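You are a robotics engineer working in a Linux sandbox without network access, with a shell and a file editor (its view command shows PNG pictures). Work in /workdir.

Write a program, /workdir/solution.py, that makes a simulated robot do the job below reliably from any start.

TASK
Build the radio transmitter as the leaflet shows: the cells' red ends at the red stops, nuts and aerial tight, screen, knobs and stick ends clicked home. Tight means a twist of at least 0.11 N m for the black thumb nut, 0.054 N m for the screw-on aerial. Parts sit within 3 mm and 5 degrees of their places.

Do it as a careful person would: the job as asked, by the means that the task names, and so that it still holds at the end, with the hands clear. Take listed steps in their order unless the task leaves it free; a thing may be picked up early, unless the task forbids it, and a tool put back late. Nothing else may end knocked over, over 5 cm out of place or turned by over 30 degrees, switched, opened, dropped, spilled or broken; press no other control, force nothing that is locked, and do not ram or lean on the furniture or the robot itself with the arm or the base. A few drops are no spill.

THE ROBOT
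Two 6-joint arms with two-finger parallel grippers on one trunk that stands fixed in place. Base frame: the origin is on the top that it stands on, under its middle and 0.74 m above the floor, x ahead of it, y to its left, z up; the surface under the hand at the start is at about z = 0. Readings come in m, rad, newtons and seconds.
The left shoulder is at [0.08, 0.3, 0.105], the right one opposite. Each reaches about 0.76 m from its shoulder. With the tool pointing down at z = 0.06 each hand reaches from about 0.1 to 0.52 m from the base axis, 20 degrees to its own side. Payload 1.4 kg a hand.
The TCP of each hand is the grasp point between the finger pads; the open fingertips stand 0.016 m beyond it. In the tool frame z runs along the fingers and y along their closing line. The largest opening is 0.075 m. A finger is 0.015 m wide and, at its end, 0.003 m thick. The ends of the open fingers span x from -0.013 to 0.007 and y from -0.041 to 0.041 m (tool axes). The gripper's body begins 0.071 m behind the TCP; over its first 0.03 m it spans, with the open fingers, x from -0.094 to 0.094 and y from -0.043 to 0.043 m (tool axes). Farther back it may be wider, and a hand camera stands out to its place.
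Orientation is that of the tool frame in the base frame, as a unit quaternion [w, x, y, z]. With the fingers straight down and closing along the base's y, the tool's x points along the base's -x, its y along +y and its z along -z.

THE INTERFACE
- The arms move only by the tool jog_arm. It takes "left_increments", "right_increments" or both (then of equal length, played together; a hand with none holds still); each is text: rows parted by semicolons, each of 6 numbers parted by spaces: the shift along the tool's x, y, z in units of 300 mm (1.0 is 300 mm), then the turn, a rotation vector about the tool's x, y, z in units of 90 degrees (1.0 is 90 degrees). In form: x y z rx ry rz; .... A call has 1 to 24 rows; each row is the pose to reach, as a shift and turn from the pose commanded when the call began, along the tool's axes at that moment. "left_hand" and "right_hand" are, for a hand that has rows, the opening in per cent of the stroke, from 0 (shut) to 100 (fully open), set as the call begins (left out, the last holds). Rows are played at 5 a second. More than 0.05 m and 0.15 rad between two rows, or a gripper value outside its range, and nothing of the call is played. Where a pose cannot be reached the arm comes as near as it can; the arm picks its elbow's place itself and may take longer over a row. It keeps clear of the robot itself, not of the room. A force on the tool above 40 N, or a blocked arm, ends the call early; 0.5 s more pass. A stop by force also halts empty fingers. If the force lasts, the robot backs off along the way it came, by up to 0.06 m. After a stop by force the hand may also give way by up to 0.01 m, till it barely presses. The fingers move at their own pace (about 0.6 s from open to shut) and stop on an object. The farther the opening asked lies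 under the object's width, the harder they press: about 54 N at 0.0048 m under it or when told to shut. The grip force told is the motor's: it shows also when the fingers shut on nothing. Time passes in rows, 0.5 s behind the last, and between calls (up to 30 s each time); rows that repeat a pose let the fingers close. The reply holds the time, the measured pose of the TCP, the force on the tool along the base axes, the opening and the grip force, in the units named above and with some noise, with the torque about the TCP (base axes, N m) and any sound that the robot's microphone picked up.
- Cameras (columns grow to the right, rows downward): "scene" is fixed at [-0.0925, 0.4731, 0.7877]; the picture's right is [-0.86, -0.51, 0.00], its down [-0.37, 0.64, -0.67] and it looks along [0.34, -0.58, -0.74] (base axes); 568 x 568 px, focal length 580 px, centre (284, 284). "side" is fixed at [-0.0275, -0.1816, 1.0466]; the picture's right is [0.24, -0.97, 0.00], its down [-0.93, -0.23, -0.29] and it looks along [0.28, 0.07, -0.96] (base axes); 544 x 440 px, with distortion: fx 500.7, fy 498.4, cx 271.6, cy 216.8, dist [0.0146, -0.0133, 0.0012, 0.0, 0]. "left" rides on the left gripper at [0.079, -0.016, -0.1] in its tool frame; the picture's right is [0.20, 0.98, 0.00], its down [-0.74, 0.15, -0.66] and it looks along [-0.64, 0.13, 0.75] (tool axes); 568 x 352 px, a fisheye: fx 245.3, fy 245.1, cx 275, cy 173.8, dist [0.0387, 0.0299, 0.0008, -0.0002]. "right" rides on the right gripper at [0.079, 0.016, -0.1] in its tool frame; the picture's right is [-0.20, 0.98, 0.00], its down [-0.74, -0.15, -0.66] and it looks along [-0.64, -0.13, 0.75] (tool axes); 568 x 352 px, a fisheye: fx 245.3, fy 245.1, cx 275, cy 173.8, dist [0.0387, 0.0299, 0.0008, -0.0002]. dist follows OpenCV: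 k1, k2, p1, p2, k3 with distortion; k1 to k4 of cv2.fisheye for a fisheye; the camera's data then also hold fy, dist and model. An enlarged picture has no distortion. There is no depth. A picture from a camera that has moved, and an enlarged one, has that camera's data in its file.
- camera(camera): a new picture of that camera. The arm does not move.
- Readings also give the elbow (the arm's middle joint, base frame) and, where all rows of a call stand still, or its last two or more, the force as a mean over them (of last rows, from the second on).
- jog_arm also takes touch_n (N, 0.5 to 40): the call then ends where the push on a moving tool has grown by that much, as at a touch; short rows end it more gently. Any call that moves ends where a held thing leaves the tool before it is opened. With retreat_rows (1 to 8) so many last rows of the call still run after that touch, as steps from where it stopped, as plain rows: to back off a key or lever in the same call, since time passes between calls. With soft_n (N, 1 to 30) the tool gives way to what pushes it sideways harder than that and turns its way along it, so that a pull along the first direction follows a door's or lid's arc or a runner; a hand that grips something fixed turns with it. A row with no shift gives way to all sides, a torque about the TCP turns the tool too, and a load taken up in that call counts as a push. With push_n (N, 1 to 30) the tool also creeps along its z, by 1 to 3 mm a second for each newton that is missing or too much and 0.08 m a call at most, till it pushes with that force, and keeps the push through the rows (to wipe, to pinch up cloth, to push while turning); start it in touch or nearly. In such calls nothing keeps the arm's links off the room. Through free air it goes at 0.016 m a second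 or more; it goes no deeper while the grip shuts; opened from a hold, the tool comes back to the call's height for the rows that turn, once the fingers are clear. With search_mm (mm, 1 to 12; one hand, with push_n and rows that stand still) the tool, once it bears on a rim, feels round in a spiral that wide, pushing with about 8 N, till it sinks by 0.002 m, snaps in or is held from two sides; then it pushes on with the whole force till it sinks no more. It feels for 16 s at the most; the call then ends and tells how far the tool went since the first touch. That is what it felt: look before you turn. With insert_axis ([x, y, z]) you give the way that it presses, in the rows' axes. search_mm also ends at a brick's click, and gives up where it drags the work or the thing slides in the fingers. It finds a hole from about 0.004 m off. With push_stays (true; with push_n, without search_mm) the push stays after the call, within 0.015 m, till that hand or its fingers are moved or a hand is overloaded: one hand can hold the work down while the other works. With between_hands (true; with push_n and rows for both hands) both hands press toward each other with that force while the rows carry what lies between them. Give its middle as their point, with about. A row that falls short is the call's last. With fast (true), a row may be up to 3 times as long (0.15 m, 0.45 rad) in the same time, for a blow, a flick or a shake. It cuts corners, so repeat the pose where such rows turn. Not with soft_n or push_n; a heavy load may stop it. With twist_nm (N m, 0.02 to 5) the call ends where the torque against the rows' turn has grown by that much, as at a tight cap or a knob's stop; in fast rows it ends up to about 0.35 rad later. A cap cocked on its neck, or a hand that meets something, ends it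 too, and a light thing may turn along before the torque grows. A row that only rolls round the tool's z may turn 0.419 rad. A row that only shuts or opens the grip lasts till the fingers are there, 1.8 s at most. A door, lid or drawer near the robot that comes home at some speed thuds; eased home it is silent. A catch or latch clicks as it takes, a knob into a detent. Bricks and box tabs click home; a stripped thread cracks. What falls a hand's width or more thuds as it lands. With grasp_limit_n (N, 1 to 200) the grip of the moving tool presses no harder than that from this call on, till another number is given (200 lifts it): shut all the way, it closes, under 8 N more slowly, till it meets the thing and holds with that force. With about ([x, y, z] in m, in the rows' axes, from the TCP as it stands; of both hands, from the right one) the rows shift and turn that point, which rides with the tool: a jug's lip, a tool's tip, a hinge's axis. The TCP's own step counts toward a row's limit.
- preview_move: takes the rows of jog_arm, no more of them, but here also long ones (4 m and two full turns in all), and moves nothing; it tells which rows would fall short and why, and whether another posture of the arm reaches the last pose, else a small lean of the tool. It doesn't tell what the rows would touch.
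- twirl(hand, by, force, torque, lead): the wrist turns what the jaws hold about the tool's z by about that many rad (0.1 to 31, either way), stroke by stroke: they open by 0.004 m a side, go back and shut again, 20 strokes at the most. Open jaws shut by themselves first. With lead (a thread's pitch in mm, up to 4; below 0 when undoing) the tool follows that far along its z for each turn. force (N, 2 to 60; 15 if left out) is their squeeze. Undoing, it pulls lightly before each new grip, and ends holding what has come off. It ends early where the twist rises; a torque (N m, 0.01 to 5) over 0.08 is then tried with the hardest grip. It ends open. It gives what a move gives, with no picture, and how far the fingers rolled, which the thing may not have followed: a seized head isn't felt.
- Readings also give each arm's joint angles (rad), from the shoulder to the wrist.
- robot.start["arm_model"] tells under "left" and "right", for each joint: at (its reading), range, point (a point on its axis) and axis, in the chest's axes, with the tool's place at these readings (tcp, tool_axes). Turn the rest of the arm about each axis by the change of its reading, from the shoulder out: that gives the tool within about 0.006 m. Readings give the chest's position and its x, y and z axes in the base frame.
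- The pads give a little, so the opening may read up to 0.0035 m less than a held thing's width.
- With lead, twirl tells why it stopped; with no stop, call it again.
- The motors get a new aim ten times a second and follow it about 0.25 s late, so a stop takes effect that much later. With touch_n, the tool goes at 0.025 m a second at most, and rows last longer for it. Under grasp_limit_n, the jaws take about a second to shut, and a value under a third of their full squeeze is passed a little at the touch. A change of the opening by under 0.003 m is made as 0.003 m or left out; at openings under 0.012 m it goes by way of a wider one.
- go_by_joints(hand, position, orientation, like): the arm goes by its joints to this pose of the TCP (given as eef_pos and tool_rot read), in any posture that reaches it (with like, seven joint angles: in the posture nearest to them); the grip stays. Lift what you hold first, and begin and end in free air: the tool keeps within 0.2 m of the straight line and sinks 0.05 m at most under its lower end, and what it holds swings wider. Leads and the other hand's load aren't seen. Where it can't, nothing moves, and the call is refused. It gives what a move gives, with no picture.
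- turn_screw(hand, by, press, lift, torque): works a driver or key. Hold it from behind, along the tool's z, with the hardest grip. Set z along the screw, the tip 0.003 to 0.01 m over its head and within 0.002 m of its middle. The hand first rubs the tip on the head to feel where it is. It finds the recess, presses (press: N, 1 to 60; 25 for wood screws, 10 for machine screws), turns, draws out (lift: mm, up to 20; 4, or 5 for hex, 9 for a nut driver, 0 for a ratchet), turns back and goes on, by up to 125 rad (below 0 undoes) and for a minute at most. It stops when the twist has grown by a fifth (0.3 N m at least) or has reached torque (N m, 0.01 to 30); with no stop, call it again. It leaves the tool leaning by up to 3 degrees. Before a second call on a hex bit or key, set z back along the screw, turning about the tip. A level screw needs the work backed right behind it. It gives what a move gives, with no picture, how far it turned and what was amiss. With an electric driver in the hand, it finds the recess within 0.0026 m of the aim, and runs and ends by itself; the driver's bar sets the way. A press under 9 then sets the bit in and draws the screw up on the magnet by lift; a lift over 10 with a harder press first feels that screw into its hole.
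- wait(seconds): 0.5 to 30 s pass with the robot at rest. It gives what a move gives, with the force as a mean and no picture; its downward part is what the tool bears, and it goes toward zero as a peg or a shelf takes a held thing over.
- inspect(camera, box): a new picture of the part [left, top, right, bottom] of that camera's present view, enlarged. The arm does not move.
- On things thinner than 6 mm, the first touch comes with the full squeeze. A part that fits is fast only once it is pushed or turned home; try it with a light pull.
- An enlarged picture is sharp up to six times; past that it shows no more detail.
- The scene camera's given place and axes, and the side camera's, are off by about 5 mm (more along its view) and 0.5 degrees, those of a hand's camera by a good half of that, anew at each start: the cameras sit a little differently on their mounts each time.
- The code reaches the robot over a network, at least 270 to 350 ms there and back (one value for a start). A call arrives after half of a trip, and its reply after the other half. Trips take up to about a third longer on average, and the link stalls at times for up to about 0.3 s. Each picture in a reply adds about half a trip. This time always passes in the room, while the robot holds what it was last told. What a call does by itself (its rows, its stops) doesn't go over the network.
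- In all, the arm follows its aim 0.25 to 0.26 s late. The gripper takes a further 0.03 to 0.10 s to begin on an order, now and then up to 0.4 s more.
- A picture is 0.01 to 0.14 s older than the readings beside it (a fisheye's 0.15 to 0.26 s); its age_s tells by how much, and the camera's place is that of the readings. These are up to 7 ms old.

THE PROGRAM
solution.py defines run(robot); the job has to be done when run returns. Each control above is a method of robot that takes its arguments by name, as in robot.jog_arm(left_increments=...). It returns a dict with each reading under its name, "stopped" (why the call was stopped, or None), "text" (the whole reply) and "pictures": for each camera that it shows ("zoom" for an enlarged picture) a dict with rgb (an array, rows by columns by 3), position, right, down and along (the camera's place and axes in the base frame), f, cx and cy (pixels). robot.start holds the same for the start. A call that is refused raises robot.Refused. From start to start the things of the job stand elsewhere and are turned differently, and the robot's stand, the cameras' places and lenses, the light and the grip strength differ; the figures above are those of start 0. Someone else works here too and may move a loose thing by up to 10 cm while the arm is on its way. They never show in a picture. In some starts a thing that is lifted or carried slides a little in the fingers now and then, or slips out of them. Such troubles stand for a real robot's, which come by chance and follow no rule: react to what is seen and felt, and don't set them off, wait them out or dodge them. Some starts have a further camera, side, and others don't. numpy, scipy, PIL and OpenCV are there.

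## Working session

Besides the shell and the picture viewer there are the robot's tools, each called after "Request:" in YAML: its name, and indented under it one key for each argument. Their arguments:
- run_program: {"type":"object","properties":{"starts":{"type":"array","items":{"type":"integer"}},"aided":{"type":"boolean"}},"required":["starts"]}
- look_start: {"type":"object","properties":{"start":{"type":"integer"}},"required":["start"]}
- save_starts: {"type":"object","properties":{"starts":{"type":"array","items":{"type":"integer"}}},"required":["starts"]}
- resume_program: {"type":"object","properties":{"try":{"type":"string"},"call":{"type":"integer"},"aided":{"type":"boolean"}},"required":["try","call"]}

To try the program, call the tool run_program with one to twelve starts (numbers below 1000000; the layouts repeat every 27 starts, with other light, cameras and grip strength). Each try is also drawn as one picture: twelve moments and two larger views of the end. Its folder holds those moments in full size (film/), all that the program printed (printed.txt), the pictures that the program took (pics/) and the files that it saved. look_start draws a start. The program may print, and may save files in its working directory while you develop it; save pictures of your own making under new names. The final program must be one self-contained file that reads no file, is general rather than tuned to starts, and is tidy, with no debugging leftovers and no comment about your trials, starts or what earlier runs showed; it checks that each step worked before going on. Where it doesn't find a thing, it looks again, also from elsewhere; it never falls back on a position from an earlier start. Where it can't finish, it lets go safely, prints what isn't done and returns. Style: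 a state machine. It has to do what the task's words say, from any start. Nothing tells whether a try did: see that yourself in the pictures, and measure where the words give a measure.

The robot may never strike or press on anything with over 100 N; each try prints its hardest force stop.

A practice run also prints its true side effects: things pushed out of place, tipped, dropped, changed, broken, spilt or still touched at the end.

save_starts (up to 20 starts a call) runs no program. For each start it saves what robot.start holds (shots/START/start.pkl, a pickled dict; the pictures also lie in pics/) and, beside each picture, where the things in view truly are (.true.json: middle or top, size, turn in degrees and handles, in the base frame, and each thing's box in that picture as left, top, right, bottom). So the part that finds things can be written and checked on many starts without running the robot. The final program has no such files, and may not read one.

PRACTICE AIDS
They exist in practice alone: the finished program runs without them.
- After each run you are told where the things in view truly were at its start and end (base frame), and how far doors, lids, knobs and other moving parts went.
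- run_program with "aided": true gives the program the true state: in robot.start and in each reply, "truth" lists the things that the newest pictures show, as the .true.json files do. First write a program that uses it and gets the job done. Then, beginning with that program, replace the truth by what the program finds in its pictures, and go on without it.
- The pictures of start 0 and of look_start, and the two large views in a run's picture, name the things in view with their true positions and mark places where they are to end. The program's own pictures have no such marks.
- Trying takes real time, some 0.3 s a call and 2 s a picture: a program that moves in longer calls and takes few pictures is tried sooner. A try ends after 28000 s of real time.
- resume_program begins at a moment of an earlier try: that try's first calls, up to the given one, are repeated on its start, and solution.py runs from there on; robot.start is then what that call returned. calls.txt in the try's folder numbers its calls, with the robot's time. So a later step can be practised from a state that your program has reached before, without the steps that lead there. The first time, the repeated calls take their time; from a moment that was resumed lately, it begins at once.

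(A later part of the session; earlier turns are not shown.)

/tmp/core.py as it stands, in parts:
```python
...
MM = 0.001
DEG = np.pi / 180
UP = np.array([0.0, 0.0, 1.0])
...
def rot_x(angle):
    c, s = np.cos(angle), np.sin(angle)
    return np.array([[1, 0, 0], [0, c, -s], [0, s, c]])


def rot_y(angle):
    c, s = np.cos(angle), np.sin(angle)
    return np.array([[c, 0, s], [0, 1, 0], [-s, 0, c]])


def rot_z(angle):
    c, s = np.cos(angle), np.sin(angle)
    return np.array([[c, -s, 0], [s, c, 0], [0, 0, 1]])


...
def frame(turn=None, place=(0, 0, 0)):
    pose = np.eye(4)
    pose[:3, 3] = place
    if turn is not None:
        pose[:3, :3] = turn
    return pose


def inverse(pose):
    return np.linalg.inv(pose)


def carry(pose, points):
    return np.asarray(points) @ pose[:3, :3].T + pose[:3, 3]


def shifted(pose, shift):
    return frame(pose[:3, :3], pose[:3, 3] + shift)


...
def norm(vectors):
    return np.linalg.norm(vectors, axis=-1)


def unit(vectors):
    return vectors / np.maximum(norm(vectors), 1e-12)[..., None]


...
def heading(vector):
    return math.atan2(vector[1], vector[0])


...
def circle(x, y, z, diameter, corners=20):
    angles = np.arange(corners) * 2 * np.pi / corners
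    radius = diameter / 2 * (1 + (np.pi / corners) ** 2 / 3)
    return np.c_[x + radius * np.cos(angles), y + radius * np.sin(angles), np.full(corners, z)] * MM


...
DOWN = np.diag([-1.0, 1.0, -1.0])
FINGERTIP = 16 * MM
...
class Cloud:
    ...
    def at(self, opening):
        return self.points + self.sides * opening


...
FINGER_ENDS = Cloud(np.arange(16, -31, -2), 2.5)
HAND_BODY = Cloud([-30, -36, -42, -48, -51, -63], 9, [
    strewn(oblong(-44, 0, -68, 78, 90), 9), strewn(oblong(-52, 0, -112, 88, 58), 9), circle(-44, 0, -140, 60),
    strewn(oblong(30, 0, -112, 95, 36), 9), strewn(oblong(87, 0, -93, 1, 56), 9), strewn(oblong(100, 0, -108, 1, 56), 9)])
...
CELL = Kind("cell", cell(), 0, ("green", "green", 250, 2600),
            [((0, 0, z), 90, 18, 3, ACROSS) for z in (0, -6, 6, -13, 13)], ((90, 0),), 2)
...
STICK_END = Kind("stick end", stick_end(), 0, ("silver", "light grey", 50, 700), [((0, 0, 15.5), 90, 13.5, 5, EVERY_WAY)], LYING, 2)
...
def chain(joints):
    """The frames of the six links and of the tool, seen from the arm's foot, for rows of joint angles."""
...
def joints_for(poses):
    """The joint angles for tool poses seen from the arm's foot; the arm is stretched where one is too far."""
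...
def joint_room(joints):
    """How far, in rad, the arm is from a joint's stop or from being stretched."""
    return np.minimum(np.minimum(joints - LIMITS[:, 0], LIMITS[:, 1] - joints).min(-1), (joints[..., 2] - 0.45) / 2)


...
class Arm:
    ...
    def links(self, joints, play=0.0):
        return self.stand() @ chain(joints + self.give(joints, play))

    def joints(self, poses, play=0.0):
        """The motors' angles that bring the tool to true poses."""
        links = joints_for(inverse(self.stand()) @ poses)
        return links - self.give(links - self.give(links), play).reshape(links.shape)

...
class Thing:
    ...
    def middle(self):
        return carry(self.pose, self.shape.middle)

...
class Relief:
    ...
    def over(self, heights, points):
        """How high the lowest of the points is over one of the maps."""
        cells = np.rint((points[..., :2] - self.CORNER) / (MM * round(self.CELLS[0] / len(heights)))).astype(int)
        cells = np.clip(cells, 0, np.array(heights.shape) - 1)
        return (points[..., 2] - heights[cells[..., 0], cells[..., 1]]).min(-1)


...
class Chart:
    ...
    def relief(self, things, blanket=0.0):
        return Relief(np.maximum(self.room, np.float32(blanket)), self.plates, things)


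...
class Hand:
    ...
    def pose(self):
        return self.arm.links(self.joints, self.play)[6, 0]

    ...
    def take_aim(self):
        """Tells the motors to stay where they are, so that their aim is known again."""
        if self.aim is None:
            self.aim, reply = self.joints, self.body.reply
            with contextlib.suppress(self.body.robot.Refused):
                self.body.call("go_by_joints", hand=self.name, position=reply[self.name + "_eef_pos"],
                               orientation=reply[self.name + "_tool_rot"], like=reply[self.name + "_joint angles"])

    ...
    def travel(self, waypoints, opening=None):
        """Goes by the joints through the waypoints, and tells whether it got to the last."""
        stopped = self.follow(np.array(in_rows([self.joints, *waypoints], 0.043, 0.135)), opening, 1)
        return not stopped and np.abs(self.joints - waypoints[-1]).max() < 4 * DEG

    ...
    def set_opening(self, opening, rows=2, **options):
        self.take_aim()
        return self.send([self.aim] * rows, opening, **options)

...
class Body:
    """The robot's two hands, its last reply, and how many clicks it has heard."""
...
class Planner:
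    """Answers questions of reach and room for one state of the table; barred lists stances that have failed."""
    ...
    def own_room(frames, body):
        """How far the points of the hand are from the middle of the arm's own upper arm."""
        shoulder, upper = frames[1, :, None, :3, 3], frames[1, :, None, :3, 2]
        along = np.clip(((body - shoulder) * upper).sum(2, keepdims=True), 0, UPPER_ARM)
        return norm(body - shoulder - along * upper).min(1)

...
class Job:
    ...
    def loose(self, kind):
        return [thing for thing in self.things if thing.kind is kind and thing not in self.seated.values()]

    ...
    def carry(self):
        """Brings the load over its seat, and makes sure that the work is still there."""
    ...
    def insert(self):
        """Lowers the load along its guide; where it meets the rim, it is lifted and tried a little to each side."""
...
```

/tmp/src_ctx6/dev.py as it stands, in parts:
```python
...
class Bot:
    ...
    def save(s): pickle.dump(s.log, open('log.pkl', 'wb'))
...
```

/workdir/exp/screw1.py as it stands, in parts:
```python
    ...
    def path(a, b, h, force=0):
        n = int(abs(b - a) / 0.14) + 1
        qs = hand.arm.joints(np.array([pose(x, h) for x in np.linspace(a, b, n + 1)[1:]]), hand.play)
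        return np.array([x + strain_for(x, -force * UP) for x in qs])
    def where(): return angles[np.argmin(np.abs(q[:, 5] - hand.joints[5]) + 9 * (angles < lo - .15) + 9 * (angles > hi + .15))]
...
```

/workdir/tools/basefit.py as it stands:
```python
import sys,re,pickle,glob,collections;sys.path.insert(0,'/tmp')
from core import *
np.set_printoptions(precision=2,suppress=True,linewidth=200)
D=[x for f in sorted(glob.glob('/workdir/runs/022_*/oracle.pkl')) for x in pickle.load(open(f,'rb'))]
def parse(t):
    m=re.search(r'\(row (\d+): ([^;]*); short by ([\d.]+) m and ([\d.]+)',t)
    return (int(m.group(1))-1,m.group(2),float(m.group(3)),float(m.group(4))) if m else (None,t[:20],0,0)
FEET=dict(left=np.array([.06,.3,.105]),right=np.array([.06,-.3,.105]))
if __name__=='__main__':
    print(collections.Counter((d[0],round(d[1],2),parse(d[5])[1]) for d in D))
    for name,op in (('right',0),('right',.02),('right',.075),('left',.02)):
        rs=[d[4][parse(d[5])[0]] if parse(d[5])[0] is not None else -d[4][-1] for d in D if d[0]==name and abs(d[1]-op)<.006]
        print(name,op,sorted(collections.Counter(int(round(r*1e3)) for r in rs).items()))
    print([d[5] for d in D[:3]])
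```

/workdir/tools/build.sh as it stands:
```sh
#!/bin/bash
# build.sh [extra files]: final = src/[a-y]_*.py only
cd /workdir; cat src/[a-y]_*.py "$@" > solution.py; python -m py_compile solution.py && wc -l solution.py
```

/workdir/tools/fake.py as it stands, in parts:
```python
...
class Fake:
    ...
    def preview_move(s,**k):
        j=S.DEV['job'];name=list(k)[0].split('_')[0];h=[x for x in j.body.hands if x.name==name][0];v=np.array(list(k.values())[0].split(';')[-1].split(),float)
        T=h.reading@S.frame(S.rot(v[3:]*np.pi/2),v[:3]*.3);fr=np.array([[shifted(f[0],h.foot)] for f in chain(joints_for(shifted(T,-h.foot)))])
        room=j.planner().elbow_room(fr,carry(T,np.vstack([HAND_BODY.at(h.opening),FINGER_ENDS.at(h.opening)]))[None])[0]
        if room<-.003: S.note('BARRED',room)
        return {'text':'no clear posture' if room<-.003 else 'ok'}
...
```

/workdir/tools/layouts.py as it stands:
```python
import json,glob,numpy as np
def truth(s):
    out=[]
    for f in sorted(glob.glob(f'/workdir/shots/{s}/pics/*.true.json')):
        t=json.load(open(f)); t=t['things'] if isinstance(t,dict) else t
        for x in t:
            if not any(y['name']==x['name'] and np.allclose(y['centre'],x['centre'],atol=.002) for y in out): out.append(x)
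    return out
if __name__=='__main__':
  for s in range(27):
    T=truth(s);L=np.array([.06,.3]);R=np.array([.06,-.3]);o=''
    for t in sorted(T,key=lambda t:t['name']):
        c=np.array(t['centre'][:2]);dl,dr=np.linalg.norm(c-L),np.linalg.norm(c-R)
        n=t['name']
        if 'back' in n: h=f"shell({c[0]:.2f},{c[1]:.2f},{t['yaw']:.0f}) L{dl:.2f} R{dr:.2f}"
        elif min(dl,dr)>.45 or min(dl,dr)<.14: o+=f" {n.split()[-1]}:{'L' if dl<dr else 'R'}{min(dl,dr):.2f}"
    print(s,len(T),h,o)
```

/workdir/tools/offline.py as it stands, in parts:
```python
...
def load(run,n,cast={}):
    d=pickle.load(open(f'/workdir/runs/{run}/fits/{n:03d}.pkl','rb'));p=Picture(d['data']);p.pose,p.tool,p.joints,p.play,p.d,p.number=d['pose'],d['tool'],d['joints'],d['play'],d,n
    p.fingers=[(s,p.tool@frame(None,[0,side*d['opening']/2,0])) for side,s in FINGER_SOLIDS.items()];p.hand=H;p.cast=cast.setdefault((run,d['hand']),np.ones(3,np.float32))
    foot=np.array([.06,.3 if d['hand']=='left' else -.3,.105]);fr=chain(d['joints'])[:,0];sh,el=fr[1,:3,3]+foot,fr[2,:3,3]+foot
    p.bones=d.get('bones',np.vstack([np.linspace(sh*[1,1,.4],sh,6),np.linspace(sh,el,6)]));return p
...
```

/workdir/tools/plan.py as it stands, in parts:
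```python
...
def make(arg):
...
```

```bash
cd /workdir; export OMP_NUM_THREADS=1 OPENBLAS_NUM_THREADS=1; cat > /tmp/t.py <<'E'
import sys;sys.path.insert(0,'/workdir/tools')
from basefit import *
rows=[]
for name,op,qo,q,rs,t in D:
    k,why,_,_=parse(t)
    if 'joint' in why: continue
    k=len(q) if k is None else k
    if k and rs[k-1]<.126:
        f=chain(q[k-1])[6,0];tip=carry(f,np.array([0,0,FINGERTIP]))+FEET[name]-FEET['right']*[1,1,0]
        u=unit(tip*[1,1,0]); R=np.c_[u,np.cross(UP,u),UP].T@f[:3,:3]
        rows.append((rs[k-1]*1e3,name,op*1e3,np.degrees(heading(tip)),tip[2]*1e3,R[:,2],R[:,0],q[k-1],why[-9:],k==len(q)))
rows.sort(key=lambda r:r[0])
for r in [r for r in rows if r[1]=='right' and 15<r[2]<25][:42]+[r for r in rows if r[1]=='left'][:30]: print('%3.0f %s op%2.0f az%4.0f z%3.0f'%r[:5],'z',r[5],'x',r[6],'q',r[7],r[8],r[9])
E
python /tmp/t.py
```

```text
 45 right op20 az  26 z  1 z [-0.5  -0.17 -0.85] x [-0.85  0.28  0.45] q [0.57 0.03 2.52 1.14 0.11 0.38] s in reac True
 45 right op20 az  12 z -0 z [-0.4   0.53 -0.75] x [-0.1   0.79  0.61] q [-0.61  0.2   2.51  1.15 -0.07  0.49] s in reac True
 45 right op20 az -20 z  6 z [-0.56 -0.02 -0.83] x [-0.75  0.42  0.51] q [-0.43  0.07  2.49  1.17  0.06  0.36] s in reac True
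 45 right op20 az  16 z 13 z [-0.56 -0.12 -0.82] x [-0.82  0.23  0.53] q [0.33 0.07 2.47 1.21 0.08 0.29] s in reac True
 45 right op20 az -14 z  2 z [-0.41 -0.11 -0.9 ] x [-0.82  0.47  0.31] q [-0.25 -0.15  2.57  1.14  0.11  0.49] s in reac True
 45 right op20 az  18 z  3 z [-0.68 -0.01 -0.73] x [-0.57  0.64  0.52] q [0.19 0.25 2.44 1.2  0.1  0.6 ] s in reac True
 45 right op20 az  54 z -0 z [-0.53  0.36 -0.77] x [-0.44  0.66  0.61] q [ 0.41  0.2   2.49  1.15 -0.04  0.35] s in reac True
 49 right op20 az  34 z  9 z [-0.34  0.52 -0.78] x [-0.44  0.65  0.62] q [-0.16  0.13  2.5   1.17 -0.14  0.17] ot's body False
 53 right op20 az  -4 z  0 z [-0.43 -0.3  -0.85] x [-0.18 -0.89  0.41] q [ 0.52 -0.    2.54  1.15  0.01 -0.69] ot's body False
 57 right op20 az  -7 z 13 z [-0.5  -0.06 -0.87] x [-0.85  0.25  0.47] q [-0.13  0.01  2.46  1.19  0.06  0.25] ot's body False
 57 right op20 az  17 z  9 z [-0.38  0.26 -0.89] x [-0.43  0.8   0.42] q [-0.21 -0.08  2.53  1.17 -0.04  0.5 ] ot's body False
 57 right op20 az -29 z  6 z [-0.38 -0.54 -0.75] x [-0.07 -0.79  0.61] q [ 0.29  0.2   2.48  1.18  0.1  -0.53] ot's body False
 57 right op20 az  27 z 12 z [-0.29  0.52 -0.8 ] x [-0.1   0.82  0.57] q [-0.38  0.06  2.52  1.19 -0.12  0.48] ot's body False
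 61 right op20 az  40 z  9 z [-0.38  0.08 -0.92] x [-0.81  0.45  0.37] q [ 0.51 -0.12  2.51  1.15  0.    0.28] ot's body False
 65 right op20 az -22 z  3 z [-0.39  0.16 -0.91] x [-0.6  -0.79  0.12] q [-0.35 -0.16  2.53  1.17 -0.17 -0.9 ] ot's body False
 65 right op20 az -38 z -1 z [-0.2  -0.53 -0.82] x [-0.01 -0.84  0.55] q [ 0.25  0.05  2.56  1.11  0.16 -0.53] ot's body False
 65 right op20 az  -0 z -2 z [-0.53 -0.37 -0.76] x [-0.81 -0.03  0.59] q [0.33 0.28 2.39 1.16 0.18 0.24] ot's body False
 65 right op20 az -23 z 12 z [-0.33 -0.06 -0.94] x [-0.73  0.64  0.22] q [-0.51 -0.23  2.53  1.18  0.1   0.6 ] ot's body False
 65 right op20 az -33 z -1 z [-0.37  0.27 -0.89] x [-0.44 -0.89 -0.09] q [-0.65 -0.2   2.56  1.2  -0.25 -1.26] ot's body False
 69 right op20 az -35 z  5 z [-0.24  0.02 -0.97] x [-0.84  0.5   0.22] q [-0.77 -0.29  2.57  1.1   0.02  0.36] ot's body False
 69 right op20 az -33 z  4 z [-0.57 -0.01 -0.82] x [-0.81  0.15  0.57] q [-0.59  0.19  2.39  1.17  0.02  0.13] ot's body False
 69 right op20 az  57 z -1 z [-0.19  0.46 -0.87] x [-0.02  0.88  0.47] q [ 0.12 -0.05  2.58  1.11 -0.16  0.6 ] ot's body False
 69 right op20 az -27 z  8 z [-0.35  0.25 -0.9 ] x [-0.68 -0.73  0.06] q [-0.55 -0.18  2.52  1.19 -0.22 -0.93] ot's body False
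 69 right op20 az  21 z  3 z [-0.55 -0.13 -0.83] x [-0.83  0.11  0.54] q [0.45 0.17 2.4  1.16 0.08 0.19] ot's body False
 69 right op20 az -16 z -1 z [-0.54 -0.17 -0.83] x [ 0.33  0.86 -0.39] q [-0.33 -0.15  2.53  1.32  0.2   2.04] ot's body False
 69 right op20 az  25 z  5 z [-0.31  0.41 -0.86] x [-0.64  0.58  0.51] q [-0.14  0.04  2.49  1.13 -0.18  0.13] ot's body False
 69 right op20 az  20 z -4 z [-0.41 -0.06 -0.91] x [-0.15  0.99  0.01] q [ 0.14 -0.2   2.57  1.17  0.14  1.23] ot's body False
 69 right op20 az   0 z  8 z [-0.23 -0.23 -0.94] x [-0.83  0.55  0.07] q [ 0.12 -0.3   2.56  1.15  0.2   0.72] ot's body False
 73 right op20 az  41 z  7 z [-0.17  0.6  -0.78] x [0.36 0.78 0.52] q [-0.31  0.07  2.55  1.18 -0.17  0.81] ot's body False
 73 right op20 az  65 z  3 z [-0.05  0.59 -0.81] x [-0.26  0.77  0.58] q [ 0.14  0.05  2.56  1.1  -0.29  0.22] ot's body False
 73 right op20 az -29 z  5 z [-0.44  0.35 -0.83] x [-0.71  0.42  0.56] q [-0.93  0.15  2.42  1.16 -0.14  0.1 ] ot's body False
 73 right op20 az  33 z  8 z [-0.32  0.27 -0.91] x [-0.76  0.51  0.41] q [ 0.17 -0.07  2.49  1.13 -0.12  0.17] ot's body False
 73 right op20 az   8 z  6 z [-0.08  0.54 -0.84] x [-0.02  0.84  0.55] q [-0.86 -0.02  2.58  1.13 -0.23  0.47] ot's body False
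 77 right op20 az -26 z 11 z [-0.27  0.49 -0.83] x [-0.56  0.62  0.55] q [-1.1   0.08  2.46  1.16 -0.22  0.15] ot's body False
 77 right op20 az  45 z  8 z [-0.37  0.21 -0.91] x [-0.81  0.41  0.42] q [ 0.49 -0.02  2.46  1.14 -0.09  0.15] ot's body False
 77 right op20 az  21 z -2 z [-0.08  0.39 -0.92] x [-0.24  0.89  0.4 ] q [-0.45 -0.19  2.62  1.06 -0.21  0.45] ot's body False
 77 right op20 az  40 z  8 z [-0.23  0.06 -0.97] x [-0.87  0.43  0.23] q [ 0.51 -0.26  2.54  1.1  -0.02  0.26] ot's body False
 77 right op20 az  -6 z  3 z [-0.08  0.61 -0.79] x [-0.04  0.79  0.61] q [-1.1   0.1   2.55  1.11 -0.26  0.42] ot's body False
 77 right op20 az -38 z 12 z [-0.08 -0.53 -0.84] x [-0.01 -0.84  0.54] q [ 0.31 -0.05  2.56  1.15  0.24 -0.5 ] ot's body False
 77 right op20 az   3 z -2 z [-0.63  0.05 -0.78] x [-0.78 -0.01  0.63] q [ 0.01  0.32  2.32  1.18 -0.02 -0.04] ot's body False
 77 right op20 az -32 z -0 z [-0.27 -0.13 -0.95] x [-0.93  0.28  0.22] q [-0.48 -0.18  2.53  1.07  0.11  0.36] ot's body False
 77 right op20 az  -4 z  1 z [-0.13  0.1  -0.99] x [-0.72  0.68  0.16] q [-0.41 -0.39  2.61  1.07 -0.05  0.41] ot's body False
 45 left op20 az   9 z -2 z [-0.47 -0.51 -0.72] x [-0.81 -0.07  0.58] q [-1.27  0.92  1.3   0.38  0.56 -1.84] s in reac True
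 45 left op20 az  21 z  7 z [-0.52 -0.37 -0.77] x [-0.86  0.21  0.47] q [-1.28  0.91  1.2   0.55  0.51 -1.67] s in reac True
 45 left op20 az  32 z  8 z [-0.48 -0.21 -0.85] x [-0.75  0.59  0.28] q [-1.31  1.    0.92  0.84  0.42 -1.34] s in reac True
 45 left op20 az  14 z 11 z [-0.55 -0.41 -0.72] x [-0.82  0.1   0.57] q [-1.26  0.96  1.14  0.57  0.62 -1.69] s in reac True
 49 left op20 az  31 z  0 z [-0.6  -0.15 -0.79] x [-0.8   0.1   0.59] q [-1.26  0.97  1.11  0.72  0.58 -1.85] ot's body False
 49 left op20 az   8 z  0 z [-0.5  -0.37 -0.79] x [-0.73 -0.32  0.61] q [-1.26  1.04  0.98  0.78  0.58 -1.97] other arm False
 53 left op20 az  46 z -3 z [-0.62  0.19 -0.77] x [-0.75  0.17  0.64] q [-1.24  1.1   0.89  1.01  0.69 -1.85] ot's body False
 53 left op20 az  36 z  6 z [-0.55 -0.04 -0.83] x [-0.78  0.38  0.5 ] q [-1.26  1.07  0.84  0.98  0.54 -1.59] other arm False
 53 left op20 az  22 z  1 z [-0.52 -0.46 -0.72] x [-0.83  0.05  0.56] q [-1.27  0.81  1.49  0.23  0.5  -1.92] ot's body False
 57 left op20 az  34 z 13 z [-0.56 -0.13 -0.82] x [-0.82 -0.02  0.57] q [-1.26  0.9   1.17  0.75  0.53 -2.  ] other arm False
 57 left op20 az  47 z  1 z [-0.54  0.09 -0.84] x [-0.67  0.56  0.49] q [-1.26  1.06  0.87  0.99  0.54 -1.52] ot's body False
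 57 left op20 az  18 z 13 z [-0.41 -0.33 -0.85] x [-0.9   0.31  0.31] q [-1.28  1.03  0.86  0.88  0.41 -1.42] other arm False
 61 left op20 az  33 z -2 z [-0.61  0.   -0.79] x [-0.79 -0.02  0.61] q [-1.23  1.09  0.87  1.    0.64 -1.89] other arm False
 61 left op20 az  33 z  3 z [-0.47 -0.15 -0.87] x [-0.87  0.24  0.43] q [-1.28  0.96  1.01  0.86  0.43 -1.71] other arm False
 65 left op20 az  22 z  9 z [-0.5  -0.23 -0.84] x [-0.86 -0.03  0.51] q [-1.25  1.01  0.95  0.89  0.5  -1.79] other arm False
 65 left op20 az  37 z 10 z [-0.43 -0.19 -0.89] x [-0.86  0.38  0.33] q [-1.3   0.88  1.12  0.79  0.33 -1.65] other arm False
 65 left op20 az  52 z  5 z [-0.62  0.09 -0.78] x [-0.65  0.5   0.57] q [-1.24  0.88  1.25  0.69  0.6  -1.7 ] ot's body False
 69 left op20 az  45 z  8 z [-0.54  0.02 -0.84] x [-0.83  0.16  0.53] q [-1.26  0.88  1.18  0.82  0.51 -1.94] ot's body False
 69 left op20 az  38 z 14 z [-0.76 -0.16 -0.63] x [ 0.61  0.18 -0.77] q [-1.3   0.77  1.32  0.44  0.69  0.69] ot's body False
 69 left op20 az  52 z -4 z [-0.56  0.16 -0.81] x [-0.8   0.13  0.58] q [-1.25  0.9   1.23  0.79  0.59 -2.05] ot's body False
 69 left op20 az  53 z  8 z [-0.59  0.2  -0.78] x [-0.7   0.36  0.62] q [-1.23  0.97  1.07  0.92  0.65 -1.76] ot's body False
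 73 left op20 az  37 z  1 z [-0.77 -0.03 -0.64] x [ 0.63 -0.17 -0.75] q [-1.29  0.87  1.16  0.67  0.79  1.19] other arm False
 73 left op20 az  48 z  2 z [-0.5   0.05 -0.86] x [-0.86  0.11  0.5 ] q [-1.26  0.86  1.22  0.82  0.47 -2.04] ot's body False
 73 left op20 az  50 z 13 z [-0.56  0.14 -0.81] x [-0.75  0.34  0.57] q [-1.23  0.94  1.08  0.92  0.59 -1.77] ot's body False
 73 left op20 az  36 z 12 z [-0.26 -0.18 -0.95] x [-0.64  0.77  0.03] q [-1.34  1.12  0.55  1.2   0.17 -1.12] other arm False
 73 left op20 az  37 z 12 z [-0.69 -0.03 -0.72] x [ 0.72  0.01 -0.69] q [-1.31  0.95  0.92  0.9   0.68  1.03] other arm False
 73 left op20 az  38 z 12 z [-0.63 -0.28 -0.73] x [ 0.57  0.47 -0.67] q [-1.34  0.76  1.3   0.47  0.47  0.38] ot's body False
 73 left op20 az  39 z 12 z [-0.64 -0.36 -0.68] x [ 0.51  0.46 -0.73] q [-1.35  0.67  1.5   0.24  0.42  0.28] ot's body False
 77 left op20 az  54 z -3 z [-0.53  0.06 -0.85] x [-0.82  0.24  0.53] q [-1.26  0.8   1.38  0.66  0.48 -2.02] ot's body False
 77 left op20 az  53 z  3 z [-0.55 -0.19 -0.81] x [-0.8   0.38  0.46] q [-1.3   0.63  1.69  0.28  0.33 -1.98] ot's body False
```

```bash
cd /workdir; export OMP_NUM_THREADS=1 OPENBLAS_NUM_THREADS=1; cat >> tools/basefit.py <<'E'
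def samples():
    S=[]
    for name,op,qo,q,rs,t in D:
        k,why,_,_=parse(t)
        if 'joint' in why: continue
        if k is None: S.append((name,op,qo,q[-1],1,'')); continue
        S.append((name,op,qo,q[k],0,why))
        if k: S.append((name,op,qo,q[k-1],1,''))
    for g,q,t in [o[:3] for o in pickle.load(open('/workdir/runs/013_start14/probe.pkl','rb'))]:
        if 'in reach' in t or 'meet' in t and 'another' not in t: S.append(('left',.075,np.array([0,.44,1.28,1.42,0,0]),q,int('in reach' in t),'body'))
    return S
E
cat > /tmp/t.py <<'E'
import sys;sys.path.insert(0,'/workdir/tools')
from basefit import *
S=samples(); ok=np.array([s[4] for s in S])>0; Q=np.array([s[3] for s in S]); foot=np.array([FEET[s[0]] for s in S]); op=np.array([s[1] for s in S])
fr=chain(Q); fr[...,:3,3]+=foot
of=chain(np.array([s[2] for s in S])); of[...,:3,3]+=foot*[1,-1,1]
def seg(W,a,b):
    a,b=np.broadcast_to(a,(len(W),3))[:,None],np.broadcast_to(b,(len(W),3))[:,None];d=b-a;t=np.clip(((W-a)*d).sum(2,keepdims=True)/(d*d).sum(2,keepdims=True),0,1);return norm(W-a-t*d)
P=HAND_BODY.points
G=dict(tip=(FINGER_ENDS,FINGER_ENDS.points[:,2]>0),mid=(FINGER_ENDS,FINGER_ENDS.points[:,2]<-.015),fback=(HAND_BODY,(HAND_BODY.sides[:,1]!=0)&(P[:,0]<-.06)),ffront=(HAND_BODY,(HAND_BODY.sides[:,1]!=0)&(P[:,0]>-.01)),
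 rail=(HAND_BODY,(HAND_BODY.sides[:,1]==0)&(P[:,2]>-.07)),motor=(HAND_BODY,(P[:,2]<-.1)&(P[:,0]<-.018)),cam=(HAND_BODY,P[:,0]>.08))
F={}
for g,(c,m) in G.items():
    p=c.points[m][::3][None]+c.sides[m][::3][None]*op[:,None,None]
    W=p@fr[6,:,:3,:3].transpose(0,2,1)+fr[6,:,None,:3,3]
    F[g+'_up']=seg(W,fr[1,:,:3,3],fr[2,:,:3,3]).min(1)
    F[g+'_oup']=seg(W,of[1,:,:3,3],of[2,:,:3,3]).min(1)
    F[g+'_base']=np.minimum(*[seg(W,f*[1,1,0],f*[1,1,.5]).min(1) for f in FEET.values()])
    F[g+'_sh']=np.minimum(norm(W-fr[1,:,None,:3,3]).min(1),norm(W-of[1,:,None,:3,3]).min(1))
    F[g+'_post']=seg(W,[0,0,0],[0,0,.06]).min(1)
for k,v in F.items(): print('%-12s'%k,'ok',np.percentile(v[ok],[0,.5,2,5,10,25])*1e3,'  no',np.percentile(v[~ok],[0,5,25,50])*1e3)
E
python /tmp/t.py
```

```text
tip_up       ok [ 64.63  79.1   85.25  95.03 102.11 116.97]   no [ 45.75  87.52 113.17 137.81]
tip_oup      ok [ 84.93  95.14 103.28 113.69 127.73 175.54]   no [ 83.87 115.33 214.06 492.87]
tip_base     ok [30.96 37.31 46.77 60.45 71.58 88.31]   no [ 19.67  53.21  83.89 106.73]
tip_sh       ok [ 64.63  79.1   85.18  94.21 100.39 113.07]   no [ 45.75  87.3  110.32 127.78]
tip_post     ok [ 63.49  89.31 107.9  139.51 150.17 192.92]   no [ 58.53  92.56 174.13 238.58]
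mid_up       ok [50.94 60.31 65.69 72.59 79.36 95.12]   no [ 15.13  60.92  88.96 112.95]
mid_oup      ok [ 66.52  72.33  81.72  90.14 106.56 155.64]   no [ 65.85  91.06 195.88 472.67]
mid_base     ok [45.04 49.6  57.06 65.12 73.14 87.58]   no [ 2.07 55.12 80.15 98.89]
mid_sh       ok [50.94 60.31 65.69 71.61 76.68 90.  ]   no [ 15.13  60.92  85.26 103.51]
mid_post     ok [ 51.25  75.11 101.07 124.37 138.32 176.68]   no [ 29.31  71.02 158.85 221.44]
fback_up     ok [ 49.76  56.55  67.73  79.35  95.51 120.  ]   no [  7.03  59.41 108.98 162.8 ]
fback_oup    ok [ 46.13  48.7   55.73  66.54  94.28 179.34]   no [ 39.9   65.41 180.56 446.35]
fback_base   ok [ 43.74  65.11  78.26  84.7   90.94 112.95]   no [  5.78  59.51 101.21 137.63]
fback_sh     ok [ 46.96  49.38  55.24  63.42  73.89 103.91]   no [  9.57  51.74  90.45 128.74]
fback_post   ok [ 45.88  59.78  91.12 110.77 132.33 181.79]   no [  1.09  52.76 155.07 229.78]
ffront_up    ok [47.   48.16 50.94 55.9  61.93 81.13]   no [  0.97  45.62  71.58 100.37]
ffront_oup   ok [ 57.19  71.49  85.56 100.34 118.41 168.17]   no [ 53.81 101.62 211.13 475.6 ]
ffront_base  ok [49.09 54.64 60.74 65.82 72.47 88.69]   no [  8.84  57.17  80.63 101.53]
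ffront_sh    ok [47.   48.16 50.94 55.9  61.76 79.  ]   no [ 5.85 45.63 70.92 95.53]
ffront_post  ok [ 55.76  75.35 103.26 117.36 133.85 173.03]   no [ 23.54  66.58 157.09 219.57]
rail_up      ok [38.51 40.99 44.3  49.14 56.18 77.9 ]   no [  4.61  40.51  64.07 106.68]
rail_oup     ok [ 42.03  50.    59.76  70.86  90.28 136.55]   no [ 38.11  68.21 171.01 440.73]
rail_base    ok [48.59 58.41 66.96 72.29 76.88 93.52]   no [  8.84  55.06  82.55 104.32]
rail_sh      ok [38.51 40.99 44.21 48.67 54.47 71.73]   no [ 4.61 40.42 61.19 87.8 ]
rail_post    ok [ 47.82  70.16  88.15 101.66 115.14 157.15]   no [  3.22  41.79 134.78 202.36]
motor_up     ok [ 53.47  58.04  65.29  71.    80.43 106.09]   no [  3.07  51.15  88.4  134.87]
motor_oup    ok [ 53.19  69.57  80.13  92.39 111.1  171.43]   no [ 21.97  88.1  191.7  444.09]
motor_base   ok [ 62.36  85.51 100.37 112.18 120.19 136.89]   no [ 12.43  93.54 126.45 149.62]
motor_sh     ok [ 53.19  57.83  64.91  70.7   79.52 101.04]   no [  3.07  51.21  86.45 117.19]
motor_post   ok [ 58.86  78.93  97.99 120.92 136.67 170.85]   no [  7.35  65.08 154.84 217.54]
cam_up       ok [ 3.92  7.65 13.9  23.85 38.34 60.03]   no [  0.15  19.4   52.73 114.56]
cam_oup      ok [ 32.37  38.46  53.45 103.43 165.37 261.65]   no [ 25.29 116.48 291.68 504.6 ]
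cam_base     ok [ 42.86  52.07  63.18  74.86  85.27 102.9 ]   no [  5.83  55.69  96.16 132.12]
cam_sh       ok [14.65 20.18 29.27 40.86 51.44 67.11]   no [  2.19  31.4   62.36 110.24]
cam_post     ok [ 40.49  62.71  79.82 102.13 131.75 183.45]   no [  2.31  71.67 168.35 238.6 ]
```

```bash
cd /workdir; export OMP_NUM_THREADS=1 OPENBLAS_NUM_THREADS=1; cat > /tmp/t2.py <<'E'
import sys;sys.path.insert(0,'/workdir/tools')
from basefit import *
from scipy.optimize import least_squares
S=[s for s in samples() if 'other' not in s[5]]; ok=np.array([s[4] for s in S])>0; Q=np.array([s[3] for s in S]); foot=np.array([FEET[s[0]] for s in S]); op=np.array([s[1] for s in S])*1e3
fr=chain(Q); fr[...,:3,3]+=foot; R=fr[6,:,:3,:3]; p=fr[6,:,:3,3]*1e3
def cyl(W,c,r,h): 
    a=norm(W[...,:2]-c)-r; b=W[...,2]-h; return np.hypot(np.maximum(a,0),np.maximum(b,0))+np.minimum(np.maximum(a,b),0)
def model(x,K,detail=False):
    s=x[4:].reshape(K,5) # x,y,z,r,follows opening
    P=np.stack([np.stack([s[:,0]+0*op[:,None],sg*(s[:,1]+s[:,4]*op[:,None]/100),s[:,2]+0*op[:,None]],-1) for sg in(1,-1)],1).reshape(len(op),-1,3)
    W=P@R.transpose(0,2,1)+p[:,None]
    d=np.stack([np.minimum(cyl(W,[60,300],x[0],x[1]),cyl(W,[60,-300],x[0],x[1])),cyl(W,[0,0],x[2],x[3])],0)-np.tile(s[:,3],2)
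    return d if detail else d.min((0,2))
rng=np.random.default_rng(int(sys.argv[2]));K=int(sys.argv[1]);best=None
for trial in range(5):
    x=np.r_[35,70,50,60,np.c_[rng.uniform(-90,60,K),rng.uniform(0,30,K),rng.uniform(-130,-20,K),rng.uniform(20,45,K),np.zeros(K)].ravel()]
    for sc in(10,4):
        r=least_squares(lambda x:np.r_[np.sqrt(np.logaddexp(0,-np.where(ok,1,-1)*model(x,K)/sc*2)+1e-9),(x[4:].reshape(K,5)[:,4])*.01,(x[0]-35)*.1],x,max_nfev=25,loss='soft_l1');x=r.x
    m=model(x,K);e=((m>0)!=ok).mean()
    if best is None or r.cost<best[0]: best=r.cost,x,e,np.percentile(m[ok],[0,1,5,25]),np.percentile(m[~ok],[75,95,99,100])
print(best[0],best[2:],best[1][:4]);print(best[1][4:].reshape(K,5));d=model(best[1],K,True)[:,~ok];print(np.bincount(d.min(0).argmin(1)%K))
E
(timeout 550 python /tmp/t2.py 3 0 > /tmp/o3 &) ; timeout 550 python /tmp/t2.py 6 1; cat /tmp/o3
```

```text
1624.806943395417 (np.float64(0.33104125736738704), array([-34.99, -25.15, -16.25,  -4.52]), array([ 0.97, 11.84, 20.17, 42.17])) [110.68  81.57  93.77  78.88]
[[ -78.03   -3.5   -93.66    5.96   18.74]
 [  57.52    5.72 -106.75    7.13    4.43]
 [   5.06   41.88  -41.26  -17.02   18.05]
 [  42.13   -0.27  -49.28   -4.68    1.35]
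 [ -55.92   14.87  -23.94  -11.78   26.61]
 [  23.38   -1.46 -101.14   12.45   -2.97]]
[ 95 134 716 691 617   6]
1715.653778820334 (np.float64(0.3472495088408644), array([-35.2 , -24.95, -16.  ,  -4.56]), array([ 1.29, 12.16, 18.65, 44.33])) [153.88 115.02 152.86 104.06]
[[-53.22   1.92 -28.2  -43.84  34.31]
 [  3.06  10.86 -99.92  -6.75 -40.06]
 [ 40.68  -0.09 -42.83 -45.18   5.27]]
[791 675 793]
```

```bash
cd /workdir; export OMP_NUM_THREADS=1 OPENBLAS_NUM_THREADS=1; cat > /tmp/t.py <<'E'
import sys;sys.path.insert(0,'/workdir/tools')
from basefit import *
def seg(W,a,b):
    a,b=np.broadcast_to(a,(len(W),3))[:,None],np.broadcast_to(b,(len(W),3))[:,None];d=b-a;t=np.clip(((W-a)*d).sum(2,keepdims=True)/(d*d).sum(2,keepdims=True),0,1);return norm(W-a-t*d)
for hand in ('right','left'):
  S=[]
  for name,op,qo,q,rs,t in D:
    k,why,_,_=parse(t)
    if name==hand and k and 'body' in why and rs[k]<.124: S.append((op,(q[k]+q[k-1])/2))
  Q=np.array([s[1] for s in S]);op=np.array([s[0] for s in S]);fr=chain(Q);fr[...,:3,3]+=FEET[hand]
  P=HAND_BODY.points
  G=dict(tip=(FINGER_ENDS,FINGER_ENDS.points[:,2]>0),mid=(FINGER_ENDS,FINGER_ENDS.points[:,2]<-.015),fback=(HAND_BODY,(HAND_BODY.sides[:,1]!=0)&(P[:,0]<-.06)),ffront=(HAND_BODY,(HAND_BODY.sides[:,1]!=0)&(P[:,0]>-.01)),
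   rail=(HAND_BODY,(HAND_BODY.sides[:,1]==0)&(P[:,2]>-.07)),motor=(HAND_BODY,(P[:,2]<-.1)&(P[:,0]<-.018)),cam=(HAND_BODY,P[:,0]>.08))
  print(hand,len(S))
  for g,(c,m) in G.items():
    p=c.points[m][::3][None]+c.sides[m][::3][None]*op[:,None,None]
    W=p@fr[6,:,:3,:3].transpose(0,2,1)+fr[6,:,None,:3,3];f=FEET['right']
    print('%-7s'%g,*[n+str(np.percentile(v.min(1),[0,5,25,50,75,95]).round(3)*1e3) for n,v in (('base',seg(W,f*[1,1,0],f*[1,1,.5])),('foot',seg(W,f*[1,1,.9],f)),('up',seg(W,fr[1,:,:3,3],fr[2,:,:3,3])))])
  # where is the base, seen from the tool, at the boundary
  for z in(.03,.06,.105):
    np.save('/tmp/b_%s_%d.npy'%(hand,z*1e3),np.c_[np.einsum('nji,nj->ni',fr[6,:,:3,:3],[.06,-.3,z]-fr[6,:,:3,3]),op])
im=np.full((900,1800,3),255,np.uint8)
for i,z in enumerate((30,60,105)):
  for hand,col in(('right',(0,0,255)),('left',(255,0,0))):
    B=np.load('/tmp/b_%s_%d.npy'%(hand,z))
    for j,(a,b) in enumerate(((0,1),(0,2))):
        o=np.array([300+600*i,225+450*j-100*j])
        for p in HAND_BODY.at(.02): cv2.circle(im,tuple((o+p[[a,b]]*[1500,1500-3000*j]).astype(int)),1,(150,150,150),-1)
        for p in B: cv2.circle(im,tuple((o+p[[a,b]]*[1500,1500-3000*j]).astype(int)),2,col if p[3]<.05 else (0,160,0),-1)
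cv2.imwrite('/workdir/view/m.jpg',im)
E
python /tmp/t.py
```

```text
right 623
tip     base[ 29.  52.  74.  86. 101. 112.] foot[ 72.  90. 106. 117. 127. 137.] up[ 70.  89. 102. 112. 121. 130.]
mid     base[ 47.  58.  73.  86.  97. 113.] foot[ 62.  72.  86.  99. 110. 124.] up[ 49.  65.  78.  89.  99. 112.]
fback   base[ 62.  88. 113. 133. 162. 185.] foot[ 64.  87. 119. 135. 169. 194.] up[ 48.  72. 104. 121. 154. 178.]
ffront  base[ 48.  60.  72.  83. 100. 116.] foot[ 59.  63.  73.  86. 104. 123.] up[ 45.  49.  60.  71.  89. 108.]
rail    base[ 50.  66.  76.  91. 117. 142.] foot[ 52.  59.  68.  85. 114. 141.] up[ 37.  42.  52.  69.  95. 123.]
motor   base[ 84. 109. 124. 142. 170. 189.] foot[ 73.  83. 102. 125. 158. 182.] up[ 53.  65.  83. 105. 138. 160.]
cam     base[ 47.  73.  95. 111. 128. 162.] foot[ 19.  35.  64.  81. 108. 151.] up[  3.  12.  38.  62.  98. 140.]
left 209
tip     base[ 43.  62.  84.  97. 105. 110.] foot[ 87.  96. 109. 120. 128. 132.] up[335. 371. 405. 427. 448. 474.]
mid     base[ 61.  70.  84.  96. 106. 113.] foot[ 69.  80.  93. 102. 112. 120.] up[306. 338. 371. 393. 414. 441.]
fback   base[ 73.  82.  94. 115. 147. 165.] foot[ 45.  61.  76.  99. 154. 176.] up[283. 312. 346. 369. 403. 422.]
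ffront  base[ 65.  73.  92. 107. 117. 137.] foot[ 65.  78. 100. 111. 125. 143.] up[276. 313. 345. 365. 385. 407.]
rail    base[ 64.  85.  99. 111. 122. 135.] foot[ 53.  64.  82.  95. 112. 132.] up[269. 294. 326. 352. 379. 401.]
motor   base[109. 129. 145. 156. 172. 186.] foot[ 86.  98. 116. 133. 156. 182.] up[252. 266. 287. 306. 324. 337.]
cam     base[ 52.  97. 125. 178. 221. 249.] foot[ 37.  61. 105. 181. 229. 255.] up[245. 272. 313. 341. 365. 395.]
```

View /workdir/view/m.jpg

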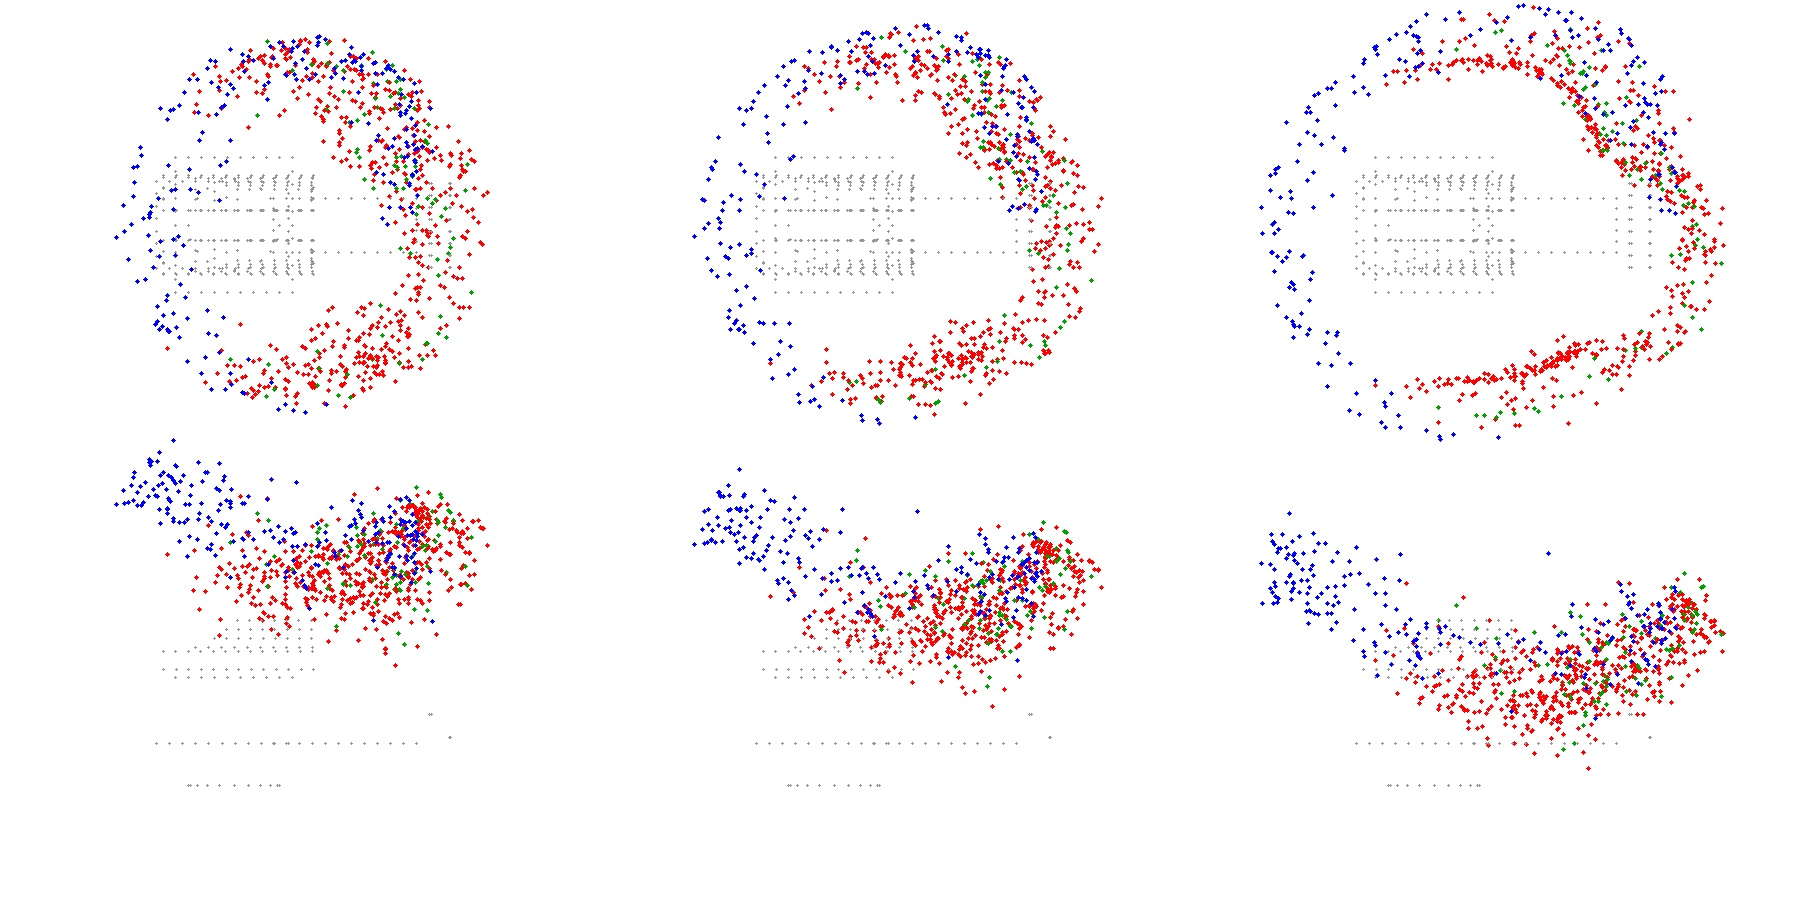

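```bash
cd /workdir; export OMP_NUM_THREADS=1 OPENBLAS_NUM_THREADS=1; cat > /tmp/t2.py <<'E'
import sys;sys.path.insert(0,'/workdir/tools')
from basefit import *
from scipy.optimize import least_squares
S=[]
for name,op,qo,q,rs,t in D:
    k,why,_,_=parse(t)
    if k and 'body' in why and rs[k]<.124: S.append((op,(q[k]+q[k-1])/2,name,(q[k] if name=='right' else qo)[0]))
Q=np.array([s[1] for s in S]);op=np.array([s[0] for s in S]);foot=np.array([FEET[s[2]] for s in S]);left=foot[:,1]>0;q0=np.array([s[3] for s in S])
fr=chain(Q);fr[...,:3,3]+=foot-[.06,-.3,0]
def hand(x):
    # boxes in the tool frame: centre, half sizes
    return x
def boxd(P,c,h): return norm(np.maximum(np.abs(P-c)-np.abs(h),0))
def model(x,mode):
    if mode=='rot': ax=np.stack([np.cos(q0),np.sin(q0),0*q0],1)
    else: ax=np.tile([1.,0,0],(len(q0),1))
    ay=np.cross(UP,ax);pts=np.stack([ax*(x[0]+b*x[3])+ay*a*x[2]+UP*(x[1]+c*x[4]) for a in(-1,0,1) for b in(-1,1) for c in(-1,1)],1)
    P=np.einsum('nji,nkj->nki',fr[6,:,:3,:3],pts-fr[6,:,None,:3,3]*1e3);P[left,:,1]*=-1
    A=P.copy();A[...,1]=np.abs(A[...,1])
    F=A.copy();F[...,1]-=op[:,None]*500
    return np.array([boxd(A,[x[6],0,x[7]],x[8:11]),boxd(P,x[11:14],x[14:17]),boxd(F,[x[17],x[18],x[19]],x[20:23])]).min(2)-x[5]
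for mode in('rot','fix'):
    x0=np.array([5,95,10,5,10,50, -44,-85,40,45,20, 60,16,-100,15,5,5, -40,10,-45,45,10,15.])
    r=least_squares(lambda x:np.r_[model(x,mode).min(0),(x-x0)*.1],x0,loss='soft_l1',f_scale=2);m=model(r.x,mode)
    print(mode,r.cost,r.x.round(0),np.percentile(m.min(0),[1,5,25,50,75,95,99]),np.bincount(m.argmin(0)),np.std(m.min(0)[left]),np.std(m.min(0)[~left]))
E
python /tmp/t2.py
```

```text
rot 11600.974375044967 [-23.  97.  11.  29.   9.  53. -24. -43.  27.  47.  33.  74.  22. -92.  16.  -0.  25. -31.   9. -31.  38.  16.  26.] [-26.04 -14.35  -4.91  -0.02   5.73  25.67  35.73] [391 310 131] 15.552690142238275 10.709229448282471
fix 11328.45976315217 [-11.  94.  15.   0.   8.  59. -33. -77.  35.  52.  25.  74.  25. -87.  29.   0.  17. -25.  14. -30.  44.  17.  20.] [-27.09 -15.72  -6.19  -0.1    7.08  20.21  26.41] [290 275 267] 14.569117017983636 9.214893702686238
```

```bash
cd /workdir; export OMP_NUM_THREADS=1 OPENBLAS_NUM_THREADS=1; cat > tools/cands.py <<'E'
import sys,pickle;sys.path.insert(0,'/workdir/tools')
from plan import *
out=[]
for n,kind,xy in((5,STICK_END,(.111,-.235)),(1,STICK_END,(.119,-.233)),(16,STICK_END,(.135,-.289)),(19,STICK_END,(.151,-.295)),(17,CELL,(.144,-.305)),(23,CELL,(.141,-.311))):
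    j=make(str(n));t=min(j.loose(kind),key=lambda t:norm(t.middle[:2]-xy));P=Planner(j.body.hands,j.chart.relief([]));axis=heading(t.pose[:3,2]);k=0
    w=kind.grips[-1].width;why={}
    for hand,swing,tilt,lean,flip in itertools.product(j.body.hands,(-25,0,25),(-25,-13,0,13,25),(-48,-38,-20,0,20,30,38),(0,180)):
        turn=rot_z(axis+(swing+flip)*DEG)@DOWN@rot_x(tilt*DEG)@rot_y(lean*DEG);op=w+(7+2*(swing!=0))*MM
        tool=frame(turn,t.middle)@frame(None,[0,0,-12*MM]);tool[2,3]+=max(1.1*MM-carry(tool,FINGER_ENDS.at(op))[:,2].min(),0)
        q=hand.arm.joints(np.array([tool,shifted(tool,.03*UP)]));fr=hand.arm.links(q[0]);body=carry(tool,HAND_BODY.at(op));ends=carry(tool,FINGER_ENDS.at(op))
        bite=16-1e3*carry(inverse(tool),t.middle)[2]
        f=dict(room=joint_room(q).min()-.04,ends=P.relief.over(P.relief.exact,ends)-.0002,body=P.relief.over(P.relief.fine,body)-.002,own=P.own_room(fr,body[None])[0]-.025,bite=bite-.5)
        bad=[a for a in f if f[a]<0]
        if bad: why[bad[0]]=why.get(bad[0],0)+1;continue
        out.append(dict(n=n,hand=hand.name,swing=swing,tilt=tilt,lean=lean,flip=flip,op=op,tool=tool,own=f['own']+.025,bite=bite,q=q[0]));k+=1
    print(n,k,why)
pickle.dump(out,open('/workdir/cands.pkl','wb'))
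E
python tools/cands.py; cat > tools/probe_base2.py <<'E'


import pickle
def run(robot):
    b=Body(robot);L,R=b.hands;C=pickle.load(open('/workdir/cands.pkl','rb'))
    L.travel([np.array([.7,-.1,1.6,1.4,0,0.])]);R.travel([np.array([.3,-.1,1.9,1.3,0,0.])])
    for H in (R,L):
        if H is L: R.travel([np.array([-.7,-.1,1.6,1.4,0,0.])]);L.travel([np.array([-.9,.1,1.5,1.2,0,0.])])
        for c in sorted([c for c in C if c['hand']==H.name],key=lambda c:c['op']):
            if abs(H.opening-c['op'])>.003: H.set_opening(c['op'],4)
            u=unit((c['tool'][:3,3]-R.foot)*[1,1,0]);offs=np.r_[80,50,np.arange(30,-28,-3)]
            q=joints_for(inverse(frame(None,H.foot))@np.array([shifted(c['tool'],u*o*MM) for o in offs]));keep=joint_room(q)>0
            H.take_aim();q=q[keep]
            try: c['text']=robot.preview_move(**H.rows(H.aim,np.vstack([(H.aim+q[0])/2,q])))['text']
            except robot.Refused as e: c['text']='refused'
            c['offs']=np.r_[999,offs[keep]]
    pickle.dump(C,open('oracle.pkl','wb'))
E
bash tools/build.sh tools/probe_base2.py
```

```text
2448 solution.pyTraceback (most recent call last):
  File "/workdir/tools/cands.py", line 5, in <module>
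    j=make(str(n));t=min(j.loose(kind),key=lambda t:norm(t.middle[:2]-xy));P=Planner(j.body.hands,j.chart.relief([]));axis=heading(t.pose[:3,2]);k=0
  File "/workdir/tools/plan.py", line 23, in make
    while k is not TRAY and sum(t.kind is k for t in T)<k.count:
                            ^^^^^^^^^^^^^^^^^^^^^^^^^^^^^^^^^^^
TypeError: '<' not supported between instances of 'int' and 'builtin_function_or_method'
```

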